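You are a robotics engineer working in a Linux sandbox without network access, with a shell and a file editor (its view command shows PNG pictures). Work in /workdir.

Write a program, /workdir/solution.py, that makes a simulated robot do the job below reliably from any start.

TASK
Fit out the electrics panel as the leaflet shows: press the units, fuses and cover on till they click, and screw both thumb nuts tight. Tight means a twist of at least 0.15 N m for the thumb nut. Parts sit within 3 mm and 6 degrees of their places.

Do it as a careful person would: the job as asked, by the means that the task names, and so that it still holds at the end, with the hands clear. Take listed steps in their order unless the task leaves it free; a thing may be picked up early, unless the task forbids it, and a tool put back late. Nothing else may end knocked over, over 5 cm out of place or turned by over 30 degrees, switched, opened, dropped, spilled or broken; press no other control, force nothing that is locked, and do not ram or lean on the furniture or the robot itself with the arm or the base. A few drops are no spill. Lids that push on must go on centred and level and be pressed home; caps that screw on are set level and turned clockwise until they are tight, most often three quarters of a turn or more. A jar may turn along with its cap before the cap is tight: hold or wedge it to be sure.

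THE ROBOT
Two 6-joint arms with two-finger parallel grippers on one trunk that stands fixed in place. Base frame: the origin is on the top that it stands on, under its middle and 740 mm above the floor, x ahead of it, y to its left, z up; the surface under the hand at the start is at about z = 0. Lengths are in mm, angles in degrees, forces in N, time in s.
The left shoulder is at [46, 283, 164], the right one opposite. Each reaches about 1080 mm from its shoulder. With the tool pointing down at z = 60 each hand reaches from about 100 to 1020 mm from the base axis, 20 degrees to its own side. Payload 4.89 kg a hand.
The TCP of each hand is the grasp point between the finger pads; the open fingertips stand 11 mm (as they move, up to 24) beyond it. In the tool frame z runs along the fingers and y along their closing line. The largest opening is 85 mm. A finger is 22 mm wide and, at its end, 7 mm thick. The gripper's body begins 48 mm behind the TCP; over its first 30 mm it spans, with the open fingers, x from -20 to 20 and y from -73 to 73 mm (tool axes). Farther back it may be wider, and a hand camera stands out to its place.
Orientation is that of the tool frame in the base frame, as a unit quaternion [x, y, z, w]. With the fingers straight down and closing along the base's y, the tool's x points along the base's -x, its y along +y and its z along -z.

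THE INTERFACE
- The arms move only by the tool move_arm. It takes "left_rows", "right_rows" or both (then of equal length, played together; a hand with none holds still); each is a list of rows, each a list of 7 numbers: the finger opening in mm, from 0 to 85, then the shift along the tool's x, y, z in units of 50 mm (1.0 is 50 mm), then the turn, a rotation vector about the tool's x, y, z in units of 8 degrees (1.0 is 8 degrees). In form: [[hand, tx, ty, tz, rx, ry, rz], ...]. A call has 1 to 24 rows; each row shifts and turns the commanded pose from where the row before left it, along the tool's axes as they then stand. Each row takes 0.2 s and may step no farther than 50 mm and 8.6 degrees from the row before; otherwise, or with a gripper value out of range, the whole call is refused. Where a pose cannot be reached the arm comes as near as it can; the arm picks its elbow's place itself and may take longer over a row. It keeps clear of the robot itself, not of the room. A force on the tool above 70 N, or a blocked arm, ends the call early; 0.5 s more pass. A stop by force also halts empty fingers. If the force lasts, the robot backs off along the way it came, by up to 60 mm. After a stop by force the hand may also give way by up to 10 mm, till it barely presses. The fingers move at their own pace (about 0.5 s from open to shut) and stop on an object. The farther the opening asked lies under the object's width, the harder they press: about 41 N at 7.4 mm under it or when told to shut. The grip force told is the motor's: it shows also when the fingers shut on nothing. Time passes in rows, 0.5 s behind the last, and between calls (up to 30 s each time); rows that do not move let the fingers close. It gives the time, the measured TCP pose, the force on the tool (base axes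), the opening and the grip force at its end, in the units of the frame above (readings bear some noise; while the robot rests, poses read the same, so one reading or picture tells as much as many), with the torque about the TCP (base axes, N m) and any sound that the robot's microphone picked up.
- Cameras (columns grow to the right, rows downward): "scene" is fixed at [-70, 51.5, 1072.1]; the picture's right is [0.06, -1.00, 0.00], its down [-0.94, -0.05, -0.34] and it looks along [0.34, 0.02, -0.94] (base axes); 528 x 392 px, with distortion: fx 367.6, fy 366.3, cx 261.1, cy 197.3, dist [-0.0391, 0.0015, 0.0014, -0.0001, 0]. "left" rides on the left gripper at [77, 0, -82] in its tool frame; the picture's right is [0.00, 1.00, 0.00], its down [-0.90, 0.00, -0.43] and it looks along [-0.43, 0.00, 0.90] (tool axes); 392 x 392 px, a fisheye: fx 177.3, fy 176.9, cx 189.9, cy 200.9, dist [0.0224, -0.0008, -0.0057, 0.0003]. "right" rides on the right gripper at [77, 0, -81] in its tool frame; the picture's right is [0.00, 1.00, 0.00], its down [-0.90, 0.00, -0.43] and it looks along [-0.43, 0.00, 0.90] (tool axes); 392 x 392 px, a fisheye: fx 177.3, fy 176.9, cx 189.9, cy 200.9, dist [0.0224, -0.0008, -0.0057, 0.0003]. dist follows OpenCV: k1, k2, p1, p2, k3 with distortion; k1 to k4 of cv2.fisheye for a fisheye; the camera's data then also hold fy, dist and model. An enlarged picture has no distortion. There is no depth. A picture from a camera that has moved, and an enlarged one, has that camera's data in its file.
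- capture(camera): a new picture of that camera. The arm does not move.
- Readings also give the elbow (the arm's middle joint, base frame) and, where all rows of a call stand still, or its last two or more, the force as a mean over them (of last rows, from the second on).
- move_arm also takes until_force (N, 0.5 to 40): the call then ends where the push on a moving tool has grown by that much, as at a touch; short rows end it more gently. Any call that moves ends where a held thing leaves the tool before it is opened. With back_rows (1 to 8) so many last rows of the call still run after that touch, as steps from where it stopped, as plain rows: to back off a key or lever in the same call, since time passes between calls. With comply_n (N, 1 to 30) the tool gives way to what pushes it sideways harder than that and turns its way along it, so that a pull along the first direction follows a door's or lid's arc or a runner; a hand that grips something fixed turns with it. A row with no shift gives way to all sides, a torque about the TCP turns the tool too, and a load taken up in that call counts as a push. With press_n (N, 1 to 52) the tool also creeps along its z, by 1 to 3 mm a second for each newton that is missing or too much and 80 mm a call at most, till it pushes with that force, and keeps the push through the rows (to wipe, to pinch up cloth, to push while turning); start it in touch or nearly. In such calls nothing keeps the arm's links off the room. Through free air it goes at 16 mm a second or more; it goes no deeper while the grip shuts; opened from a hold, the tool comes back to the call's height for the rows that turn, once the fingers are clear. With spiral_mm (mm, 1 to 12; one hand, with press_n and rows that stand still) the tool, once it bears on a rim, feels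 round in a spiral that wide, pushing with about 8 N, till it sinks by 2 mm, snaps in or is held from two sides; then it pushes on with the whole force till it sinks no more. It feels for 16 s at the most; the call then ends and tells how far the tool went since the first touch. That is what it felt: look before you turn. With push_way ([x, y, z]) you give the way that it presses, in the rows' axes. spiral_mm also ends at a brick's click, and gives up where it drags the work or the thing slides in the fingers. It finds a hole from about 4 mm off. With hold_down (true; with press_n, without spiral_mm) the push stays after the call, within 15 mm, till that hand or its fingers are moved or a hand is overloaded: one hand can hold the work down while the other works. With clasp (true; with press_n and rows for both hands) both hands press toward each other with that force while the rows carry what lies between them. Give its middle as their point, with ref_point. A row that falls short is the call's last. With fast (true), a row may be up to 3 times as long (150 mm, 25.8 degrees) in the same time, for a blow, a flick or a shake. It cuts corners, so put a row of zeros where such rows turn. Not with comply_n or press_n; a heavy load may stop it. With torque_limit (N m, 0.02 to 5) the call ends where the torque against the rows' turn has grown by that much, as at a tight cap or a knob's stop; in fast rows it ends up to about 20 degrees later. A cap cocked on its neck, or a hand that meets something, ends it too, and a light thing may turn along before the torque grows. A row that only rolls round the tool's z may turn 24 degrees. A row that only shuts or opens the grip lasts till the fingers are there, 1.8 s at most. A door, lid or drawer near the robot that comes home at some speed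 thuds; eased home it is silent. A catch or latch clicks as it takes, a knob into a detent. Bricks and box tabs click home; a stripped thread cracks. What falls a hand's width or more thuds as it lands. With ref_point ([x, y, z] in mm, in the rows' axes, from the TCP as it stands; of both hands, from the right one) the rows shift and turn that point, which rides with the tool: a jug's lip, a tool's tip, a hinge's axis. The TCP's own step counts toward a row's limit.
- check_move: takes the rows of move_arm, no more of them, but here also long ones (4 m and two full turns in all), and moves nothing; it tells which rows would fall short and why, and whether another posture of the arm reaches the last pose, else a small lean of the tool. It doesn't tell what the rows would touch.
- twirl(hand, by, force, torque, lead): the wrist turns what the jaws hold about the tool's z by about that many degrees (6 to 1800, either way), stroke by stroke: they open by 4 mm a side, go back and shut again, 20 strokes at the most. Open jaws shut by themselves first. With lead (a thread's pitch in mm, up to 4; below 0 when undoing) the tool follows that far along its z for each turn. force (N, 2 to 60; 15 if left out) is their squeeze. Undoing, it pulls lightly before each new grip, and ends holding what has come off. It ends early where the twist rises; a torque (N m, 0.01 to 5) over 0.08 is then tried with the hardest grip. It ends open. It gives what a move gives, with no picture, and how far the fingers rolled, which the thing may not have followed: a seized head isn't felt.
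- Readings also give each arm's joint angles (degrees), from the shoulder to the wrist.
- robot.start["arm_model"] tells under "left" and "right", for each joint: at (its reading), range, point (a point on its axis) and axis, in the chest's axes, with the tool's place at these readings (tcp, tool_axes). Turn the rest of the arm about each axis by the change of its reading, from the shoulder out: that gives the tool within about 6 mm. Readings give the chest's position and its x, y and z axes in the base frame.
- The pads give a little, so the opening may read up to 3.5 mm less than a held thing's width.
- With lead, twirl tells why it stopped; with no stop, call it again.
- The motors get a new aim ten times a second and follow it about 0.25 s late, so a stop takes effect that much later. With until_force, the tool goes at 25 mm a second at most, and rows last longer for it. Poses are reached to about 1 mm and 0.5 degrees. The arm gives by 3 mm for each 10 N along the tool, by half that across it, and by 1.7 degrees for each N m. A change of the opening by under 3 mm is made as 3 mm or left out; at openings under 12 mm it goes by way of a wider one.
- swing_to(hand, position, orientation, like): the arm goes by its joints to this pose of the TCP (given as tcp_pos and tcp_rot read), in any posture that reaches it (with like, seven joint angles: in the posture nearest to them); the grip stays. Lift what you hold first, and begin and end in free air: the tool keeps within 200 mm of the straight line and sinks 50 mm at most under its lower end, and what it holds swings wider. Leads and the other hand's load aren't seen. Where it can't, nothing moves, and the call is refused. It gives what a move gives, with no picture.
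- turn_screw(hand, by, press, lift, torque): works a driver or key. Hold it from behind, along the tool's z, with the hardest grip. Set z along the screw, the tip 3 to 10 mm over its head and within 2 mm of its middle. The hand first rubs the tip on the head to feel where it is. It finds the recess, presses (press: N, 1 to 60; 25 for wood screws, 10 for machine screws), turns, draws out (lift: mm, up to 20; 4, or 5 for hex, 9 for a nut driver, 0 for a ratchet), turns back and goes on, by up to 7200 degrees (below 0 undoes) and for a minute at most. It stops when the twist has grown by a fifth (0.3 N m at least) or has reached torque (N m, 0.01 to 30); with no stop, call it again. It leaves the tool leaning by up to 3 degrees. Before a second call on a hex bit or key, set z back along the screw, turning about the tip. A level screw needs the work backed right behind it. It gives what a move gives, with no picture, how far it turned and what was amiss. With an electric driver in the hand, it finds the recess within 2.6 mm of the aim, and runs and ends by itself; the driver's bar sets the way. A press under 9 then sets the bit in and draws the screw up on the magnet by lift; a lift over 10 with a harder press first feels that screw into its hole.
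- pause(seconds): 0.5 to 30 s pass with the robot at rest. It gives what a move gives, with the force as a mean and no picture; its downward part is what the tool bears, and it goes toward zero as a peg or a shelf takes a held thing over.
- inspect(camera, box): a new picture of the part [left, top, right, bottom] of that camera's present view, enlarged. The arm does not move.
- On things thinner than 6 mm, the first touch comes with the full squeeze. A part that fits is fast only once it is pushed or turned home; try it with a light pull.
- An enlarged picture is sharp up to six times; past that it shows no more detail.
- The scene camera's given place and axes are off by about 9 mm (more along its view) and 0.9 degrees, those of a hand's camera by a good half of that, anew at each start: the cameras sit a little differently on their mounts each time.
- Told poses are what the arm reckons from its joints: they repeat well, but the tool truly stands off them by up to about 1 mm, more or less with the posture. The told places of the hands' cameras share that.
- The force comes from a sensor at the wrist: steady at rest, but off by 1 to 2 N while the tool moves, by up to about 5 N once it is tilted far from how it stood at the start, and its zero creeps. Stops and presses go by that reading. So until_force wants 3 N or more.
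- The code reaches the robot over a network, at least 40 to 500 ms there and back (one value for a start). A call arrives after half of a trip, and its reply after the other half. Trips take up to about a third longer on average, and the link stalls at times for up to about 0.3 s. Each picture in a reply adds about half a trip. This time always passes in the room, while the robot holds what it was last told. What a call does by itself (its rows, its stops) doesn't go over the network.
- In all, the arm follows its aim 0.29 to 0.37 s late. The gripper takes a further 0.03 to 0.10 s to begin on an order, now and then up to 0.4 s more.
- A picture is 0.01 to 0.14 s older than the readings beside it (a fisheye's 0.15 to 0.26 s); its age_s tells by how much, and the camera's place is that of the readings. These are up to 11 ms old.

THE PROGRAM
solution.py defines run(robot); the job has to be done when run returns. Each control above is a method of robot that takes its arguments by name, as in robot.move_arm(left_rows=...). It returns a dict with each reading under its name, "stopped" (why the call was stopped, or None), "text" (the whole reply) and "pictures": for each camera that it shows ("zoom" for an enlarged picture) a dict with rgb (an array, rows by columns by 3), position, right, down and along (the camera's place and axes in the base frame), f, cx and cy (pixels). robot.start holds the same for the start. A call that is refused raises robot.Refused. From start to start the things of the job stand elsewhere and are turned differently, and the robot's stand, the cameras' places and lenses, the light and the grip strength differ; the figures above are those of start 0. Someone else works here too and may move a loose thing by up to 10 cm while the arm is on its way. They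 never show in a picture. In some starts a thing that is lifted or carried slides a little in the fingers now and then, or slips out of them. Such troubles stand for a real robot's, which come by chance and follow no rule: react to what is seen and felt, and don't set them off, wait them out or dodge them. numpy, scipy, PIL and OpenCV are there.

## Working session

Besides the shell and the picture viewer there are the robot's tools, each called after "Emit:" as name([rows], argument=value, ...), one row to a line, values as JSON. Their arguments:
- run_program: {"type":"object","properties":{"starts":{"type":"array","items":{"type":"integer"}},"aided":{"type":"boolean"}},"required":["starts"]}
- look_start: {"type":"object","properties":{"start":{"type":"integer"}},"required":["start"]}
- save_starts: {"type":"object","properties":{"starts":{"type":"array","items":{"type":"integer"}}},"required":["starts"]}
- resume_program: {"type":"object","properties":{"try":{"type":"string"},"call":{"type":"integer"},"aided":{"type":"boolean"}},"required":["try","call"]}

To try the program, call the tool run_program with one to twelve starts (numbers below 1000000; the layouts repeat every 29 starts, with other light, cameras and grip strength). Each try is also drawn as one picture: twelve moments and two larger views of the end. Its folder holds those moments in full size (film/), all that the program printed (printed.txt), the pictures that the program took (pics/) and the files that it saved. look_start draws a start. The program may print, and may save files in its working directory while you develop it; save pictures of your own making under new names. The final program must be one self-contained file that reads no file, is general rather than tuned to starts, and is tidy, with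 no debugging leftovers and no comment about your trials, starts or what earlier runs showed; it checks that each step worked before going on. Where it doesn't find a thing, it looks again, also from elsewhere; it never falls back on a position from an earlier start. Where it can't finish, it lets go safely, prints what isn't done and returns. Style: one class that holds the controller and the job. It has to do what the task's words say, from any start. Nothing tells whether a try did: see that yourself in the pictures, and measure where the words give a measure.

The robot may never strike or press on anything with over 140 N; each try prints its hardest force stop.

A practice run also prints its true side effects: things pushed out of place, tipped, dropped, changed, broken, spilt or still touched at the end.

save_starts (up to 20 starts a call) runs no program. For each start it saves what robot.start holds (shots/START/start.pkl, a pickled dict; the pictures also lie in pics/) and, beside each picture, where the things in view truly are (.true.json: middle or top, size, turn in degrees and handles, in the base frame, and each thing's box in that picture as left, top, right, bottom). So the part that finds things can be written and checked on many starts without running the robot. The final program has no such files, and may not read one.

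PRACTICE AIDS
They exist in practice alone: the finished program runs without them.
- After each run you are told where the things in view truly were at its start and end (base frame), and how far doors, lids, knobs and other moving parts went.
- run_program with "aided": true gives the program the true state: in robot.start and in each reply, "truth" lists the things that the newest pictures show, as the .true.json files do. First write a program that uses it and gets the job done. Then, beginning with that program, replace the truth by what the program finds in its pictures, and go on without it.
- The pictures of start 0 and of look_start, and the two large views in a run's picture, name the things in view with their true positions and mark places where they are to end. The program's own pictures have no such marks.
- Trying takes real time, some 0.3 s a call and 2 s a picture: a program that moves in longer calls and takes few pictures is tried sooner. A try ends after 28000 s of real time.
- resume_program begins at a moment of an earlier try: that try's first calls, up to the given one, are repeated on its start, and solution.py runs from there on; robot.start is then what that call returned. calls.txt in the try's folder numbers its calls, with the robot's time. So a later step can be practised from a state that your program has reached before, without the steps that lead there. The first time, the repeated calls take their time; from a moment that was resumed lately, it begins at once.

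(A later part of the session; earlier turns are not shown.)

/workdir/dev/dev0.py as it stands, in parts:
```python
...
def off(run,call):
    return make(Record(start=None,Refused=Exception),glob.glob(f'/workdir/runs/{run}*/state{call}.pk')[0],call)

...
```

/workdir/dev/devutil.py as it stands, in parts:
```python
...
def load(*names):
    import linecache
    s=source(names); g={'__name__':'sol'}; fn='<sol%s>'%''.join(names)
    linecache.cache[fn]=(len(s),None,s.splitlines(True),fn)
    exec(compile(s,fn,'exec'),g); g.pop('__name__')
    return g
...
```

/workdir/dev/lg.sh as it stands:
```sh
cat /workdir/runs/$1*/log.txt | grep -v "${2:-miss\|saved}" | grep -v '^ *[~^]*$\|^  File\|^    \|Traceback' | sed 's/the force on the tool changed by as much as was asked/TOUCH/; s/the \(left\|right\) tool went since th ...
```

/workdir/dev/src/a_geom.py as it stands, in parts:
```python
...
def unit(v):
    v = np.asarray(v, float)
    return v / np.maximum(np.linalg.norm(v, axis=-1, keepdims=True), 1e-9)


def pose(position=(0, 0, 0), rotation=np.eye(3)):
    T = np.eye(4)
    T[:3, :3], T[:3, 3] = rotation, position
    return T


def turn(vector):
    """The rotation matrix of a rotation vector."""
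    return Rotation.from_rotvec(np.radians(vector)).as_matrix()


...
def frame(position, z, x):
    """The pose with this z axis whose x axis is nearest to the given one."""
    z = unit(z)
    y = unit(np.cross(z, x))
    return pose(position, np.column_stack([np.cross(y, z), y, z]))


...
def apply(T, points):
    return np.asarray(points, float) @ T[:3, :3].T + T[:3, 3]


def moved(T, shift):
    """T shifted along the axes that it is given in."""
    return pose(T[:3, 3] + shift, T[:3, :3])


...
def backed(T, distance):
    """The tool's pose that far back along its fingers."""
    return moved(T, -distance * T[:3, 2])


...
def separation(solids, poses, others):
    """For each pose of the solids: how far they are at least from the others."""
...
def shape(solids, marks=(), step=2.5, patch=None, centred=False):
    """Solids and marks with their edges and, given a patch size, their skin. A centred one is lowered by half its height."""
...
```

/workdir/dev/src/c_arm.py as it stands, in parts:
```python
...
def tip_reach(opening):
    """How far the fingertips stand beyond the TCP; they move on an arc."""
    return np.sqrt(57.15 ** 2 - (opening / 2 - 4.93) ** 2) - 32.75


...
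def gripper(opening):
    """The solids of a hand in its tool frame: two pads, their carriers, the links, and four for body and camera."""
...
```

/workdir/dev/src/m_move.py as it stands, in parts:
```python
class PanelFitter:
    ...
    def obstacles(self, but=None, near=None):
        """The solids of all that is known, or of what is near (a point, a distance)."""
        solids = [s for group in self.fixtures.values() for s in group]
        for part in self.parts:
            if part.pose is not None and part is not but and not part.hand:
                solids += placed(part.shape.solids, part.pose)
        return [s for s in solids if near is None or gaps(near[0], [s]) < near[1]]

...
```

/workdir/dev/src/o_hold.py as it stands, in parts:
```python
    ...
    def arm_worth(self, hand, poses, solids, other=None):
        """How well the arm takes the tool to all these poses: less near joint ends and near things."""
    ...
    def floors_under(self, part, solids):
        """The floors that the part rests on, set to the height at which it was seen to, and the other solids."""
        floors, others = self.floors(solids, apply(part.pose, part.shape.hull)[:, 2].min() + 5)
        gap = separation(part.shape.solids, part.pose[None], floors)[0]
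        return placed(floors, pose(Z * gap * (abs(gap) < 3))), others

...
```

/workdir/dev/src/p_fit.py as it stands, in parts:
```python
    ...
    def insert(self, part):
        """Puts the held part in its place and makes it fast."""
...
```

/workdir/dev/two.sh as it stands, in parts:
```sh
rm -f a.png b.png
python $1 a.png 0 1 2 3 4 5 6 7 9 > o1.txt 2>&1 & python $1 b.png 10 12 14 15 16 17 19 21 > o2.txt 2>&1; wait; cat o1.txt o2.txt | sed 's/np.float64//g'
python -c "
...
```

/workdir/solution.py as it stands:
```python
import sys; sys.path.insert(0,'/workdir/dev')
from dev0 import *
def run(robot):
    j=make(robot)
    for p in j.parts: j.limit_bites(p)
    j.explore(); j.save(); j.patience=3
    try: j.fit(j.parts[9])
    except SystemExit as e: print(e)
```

```bash
cd /workdir; sh dev/lg.sh 038 "miss\|pads" 200 | sed 's/ M \[[^]]*\]//' | cut -c1-185 | head -50
```

```text
[27 32s] plate [316.6 12.6] 1.74
[64 81s] spot cover 1.04 [84.5 -150.6 18.5] err 9
[64 81s] saved 
[64 81s] ----- battery
[72 111s] exam battery left q1.06 [520. 327. 23.] err [0.2 0.5 -0.3] tilt 89.2/90 v1
[72 111s] drag left [513.6 323.2 69.9] [0. 0. -10.] [47.3 37. 0. 0. 0. -22. ]
[81 130s] dragged off [-39.6 -37. -0.3 -0. -0.7 21.2] F [0.1 1. 3.3] op 0.0 ['TOUCH']
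[83 134s] saved 
[91 148s] exam battery left q0.99 [527. 328. 22.] err [0.5 0.2 -0.9] tilt 88.8/90 v2
[91 148s] drag left [513. 327.7 69.2] [0. 0. -10.] [92.2 22.9 0. -0. -0. -22. ]
[96 161s] dragged off [-92.9 -27.8 -5. 0. -0.4 21.9] F [0.3 0. -0.1] op 0.0 []
[98 164s] saved 
[106 180s] saved 
[112 193s] STOP stopped in row 5 (left hand): the force on the tool passed its limit at 80 N (the readings are from after the stop); the commanded pose is now the measured one [] None [
[112 193s] TROUBLE RuntimeError('the left hand was stopped: stopped in row 5 (left hand): the force on the tool passed its limit at 80 N (the readings are from after the stop); the comm
[112 193s] exam battery left q1.05 [603. 295. 24.] err [-0.6 1.1 0.9] tilt 89.4/90 v3
[112 193s] drag left [593.8 298.3 71.1] [0. 0. -10.] [-4.5 19.5 0. 0. -0. 45. ]
[122 214s] dragged off [5.7 -8.2 -1.3 0.1 -0.3 -23.6] F [-0.5 0.3 2.7] op 0.0 ['TOUCH']
[124 217s] saved 
[131 226s] exam battery left q1.00 [604. 296. 23.] err [0.2 1.6 -0.1] tilt 89.2/90 v4
[131 226s] drag left [591.1 295.8 70.1] [0. 0. -10.] [18.3 8. 0. 0. -0. 22. ]
[140 245s] dragged off [-10.4 -3.4 -0.4 -0.2 -0.5 -16.1] F [0.1 -0.3 1.8] op 0.0 ['TOUCH']
[142 249s] saved 
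[149 260s] exam battery left q1.00 [613. 295. 23.] err [-0. 0.3 -0.3] tilt 89.3/90 v5
[149 260s] drag left [604.2 289.4 69.9] [0. 0. -10.] [2.1 8.8 0. 0. -0. -45. ]
[158 279s] dragged off [-0. -15.3 -0.1 -0.5 0. 36.7] F [0.3 1.4 1.4] op 0.0 ['TOUCH']
[160 282s] saved 
[167 297s] STOP stopped in row 5 (left hand): the force on the tool passed its limit at 70 N (the readings are from after the stop); the commanded pose is now the measured one [] None [
[167 297s] TROUBLE RuntimeError('the left hand was stopped: stopped in row 5 (left hand): the force on the tool passed its limit at 70 N (the readings are from after the stop); the comm
[167 297s] exam battery left q1.06 [612. 296. 23.] err [-0.7 1.3 0.3] tilt 89.1/90 v6
[167 297s] drag left [603.6 294. 70.5] [0. 0. -10.] [8.2 18.2 0. -0. 0. -22. ]
[177 318s] dragged off [-0.3 -13.7 -0.8 0.1 -0.3 12.4] F [0.6 2.4 3.2] op 0.0 ['TOUCH']
[179 321s] saved 
[184 330s] STOP stopped in row 2 (left hand): the force on the tool passed its limit at 70 N (the readings are from after the stop); the commanded pose is now the measured one [] None [
[184 330s] TROUBLE RuntimeError('the left hand was stopped: stopped in row 2 (left hand): the force on the tool passed its limit at 70 N (the readings are from after the stop); the comm
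[189 344s] exam battery left q1.03 [621. 305. 22.] err [1.3 0.9 -0.8] tilt 89.1/90 v7
[189 344s] drag left [614.5 303.4 69.5] [0. 0. -10.] [18. 8.7 0. 0. -0. 22. ]
[198 364s] dragged off [3.3 0.5 -0. 0.1 -0.6 -0.5] F [-4.6 -1. 43.6] op 0.0 []
[201 368s] saved 
[206 375s] STOP stopped in row 13 (left hand): the force on the tool passed its limit at 70 N (the readings are from after the stop); the commanded pose is now the measured one [] None 
[206 375s] TROUBLE RuntimeError('the left hand was stopped: stopped in row 13 (left hand): the force on the tool passed its limit at 70 N (the readings are from after the stop); the com
```

```bash
cd /workdir; sed -n '108,113p;205,207p' runs/038_start16/calls.txt | cut -c1-260; cat > /tmp/s3.py <<'EOF'
import sys; sys.path.insert(0,'/workdir/dev')
from dev0 import *
j=off('038_start16',83); b=j.parts[9]; b.pose=moved(b.pose,(-7,0,0)); print(b.pose)
centre, out = b.pose[:3, 3], b.pose[:3, 2]
solids, axis = j.obstacles(but=b), unit(np.cross(out, Z))
others = j.floors_under(b, j.obstacles(but=b, near=(centre, 400)))[1]
pivot = apply(b.pose, b.shape.size / 2 * [-np.sign(b.pose[2, 0]), 0, -1]); print(pivot)
for terminal, side, angle, slide in itertools.product(b.shape.solids[2:], (1, -1), (76,), (25,60)):
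    way = turn(axis * -14) @ -Z
    tip = apply(b.pose, terminal.corners.mean((0, 1))) + 8 * out - 2 * Z
    T = backed(frame(tip, way, side * out), tip_reach(13))
    motions = np.array([pose(pivot + share * (slide * out + 2 * Z), turn(axis * angle * share)) @ pose(-pivot) for share in np.linspace(0, 1, 24)])
    standing = pose(pivot + slide * out + Z, turn(axis * 90)) @ pose(-pivot) @ b.pose
    tools = np.array([backed(T, 80), *(motions[::4] @ T), backed(motions[-1] @ T, 60)])
    print(tip,way*10,side,slide,separation(b.shape.solids, np.array([standing, *(motions[4::4] @ b.pose)]), others).min().round(),separation(gripper(30), tools, others + GUARDED).min().round(),[[round(j.arm_worth(h,[T],solids),1) for T in tools] for h in HANDS])
for c in (106,160,179,201):
    S=pickle.load(open(f'/workdir/runs/038_start16/state{c}.pk','rb'))
for c in (112,167,184):
    print(c,[f for f in glob.glob(f'/workdir/runs/038_start16/state{c}*')])
EOF
python /tmp/s3.py | sed 's/np.float64//g; s/[()]//g'
```

```text
108 183.2 s inspect
109 185.2 s move_arm
110 185.4 s inspect
111 191.2 s move_arm
112 192.7 s move_arm
113 196.8 s move_arm
205 372.2 s inspect
206 375.3 s move_arm
[[ -0.    0.1   1.  519.4]
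 [  0.   -1.    0.1 328.5]
 [  1.    0.    0.   22.9]
 [  0.    0.    0.    1. ]]
[474.7 324.2  -1.2]
[574.  286.3   5.7] [-2.4 -0.2 -9.7] 1 25 0.0 27.0 [[-inf, -inf, -inf, -inf, -inf, -inf, -inf, -inf], [-inf, -inf, -0.7, -0.2, -0.2, -0.2, -inf, -inf]]
[574.  286.3   5.7] [-2.4 -0.2 -9.7] 1 60 27.0 27.0 [[-inf, -inf, -inf, -inf, -inf, -inf, -inf, -inf], [-inf, -inf, -inf, -0.2, -0.2, -0.2, -inf, -inf]]
[574.  286.3   5.7] [-2.4 -0.2 -9.7] -1 25 0.0 27.0 [[-0.2, -0.2, -0.2, -0.2, -0.2, -0.4, -inf, -inf], [-inf, -inf, -0.7, -0.2, -0.2, -0.2, -inf, -inf]]
[574.  286.3   5.7] [-2.4 -0.2 -9.7] -1 60 27.0 27.0 [[-0.2, -0.2, -0.2, -0.2, -0.2, -0.3, -inf, -inf], [-inf, -inf, -inf, -0.2, -0.2, -0.2, -inf, -inf]]
[565.2 379.9   5.3] [-2.4 -0.2 -9.7] 1 25 0.0 19.0 [[-inf, -inf, -inf, -inf, -inf, -inf, -inf, -inf], [-inf, -inf, -inf, -inf, -0.2, -0.2, -0.2, -0.3]]
[565.2 379.9   5.3] [-2.4 -0.2 -9.7] 1 60 27.0 27.0 [[-inf, -inf, -inf, -inf, -inf, -inf, -inf, -inf], [-inf, -inf, -inf, -inf, -0.3, -0.2, -0.2, -0.5]]
[565.2 379.9   5.3] [-2.4 -0.2 -9.7] -1 25 0.0 19.0 [[-0.2, -0.2, -0.2, -0.2, -0.3, -0.5, -inf, -inf], [-inf, -inf, -inf, -inf, -0.2, -0.2, -0.2, -0.3]]
[565.2 379.9   5.3] [-2.4 -0.2 -9.7] -1 60 27.0 27.0 [[-0.2, -0.2, -0.2, -0.2, -0.2, -0.4, -inf, -inf], [-inf, -inf, -inf, -inf, -0.3, -0.2, -0.2, -0.5]]
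112 []
167 []
184 []
```

View /workdir/runs/038_start16/film.png

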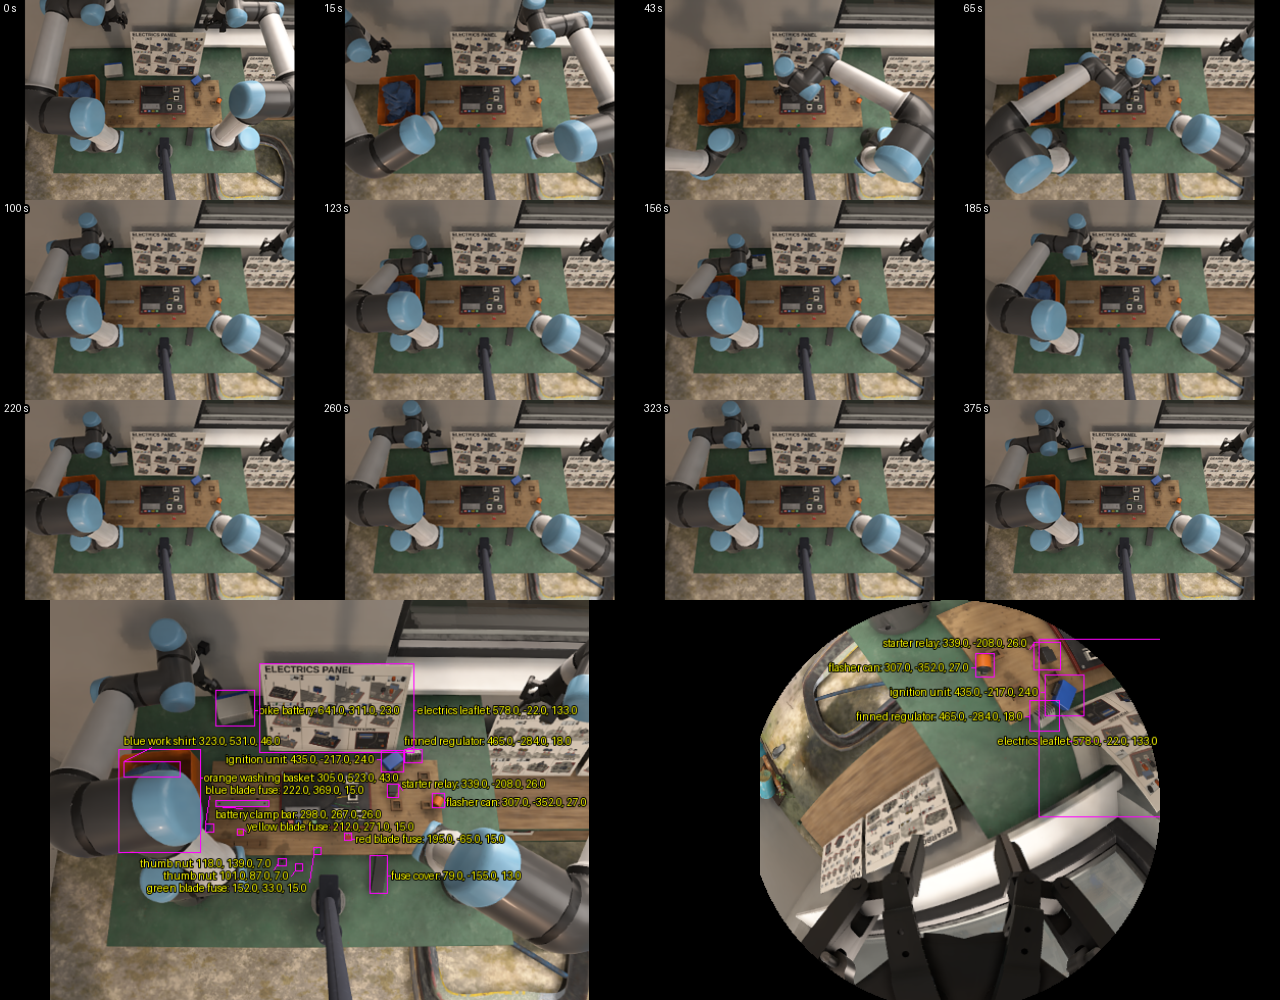

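```bash
cd /workdir; cp dev/stub.py solution.py; wc -l dev/src/*.py; ls runs | tail -5; cat dev/stub.py; cat res.sh; cat dev/build.py
```

```text
   282 dev/src/a_geom.py
   112 dev/src/b_edge.py
   167 dev/src/c_arm.py
   120 dev/src/d_things.py
   151 dev/src/e_regions.py
    77 dev/src/f_grasp.py
   229 dev/src/m_move.py
   264 dev/src/n_look.py
   480 dev/src/o_hold.py
   172 dev/src/p_fit.py
    78 dev/src/q_job.py
  2132 total
037_start0
037_start12
037_start4
037_start8
038_start16
import sys; sys.path.insert(0,'/workdir/dev')
from dev0 import *
def run(robot):
    try: make(robot).do_job()
    except SystemExit as e: print(e)
# usage: sh res.sh RUN CALL [code]
cat > /workdir/solution.py <<EOT
import sys; sys.path.insert(0,'/workdir/dev')
from dev0 import *
def run(robot):
    j=make(robot,'/workdir/runs/$1/state$2.pk',$2)
    try: ${3:-j.finish()}
    except SystemExit as e: print(e)
EOT
import glob,re,sys,ast
src=''.join(open(f).read() for f in sorted(glob.glob('/workdir/dev/src/*.py')))
out=''.join(l for l in src.splitlines(True) if not re.match(r'\s*self\.(say|note|note_panel|note_plug|note_spot|note_exam|tell|save|keep|trouble)\(',l))
ast.parse(out)
open(sys.argv[1] if len(sys.argv)>1 else '/workdir/solution.py','w').write(out)
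print(len(out.splitlines()),'lines; longest',max(map(len,out.splitlines())))
```

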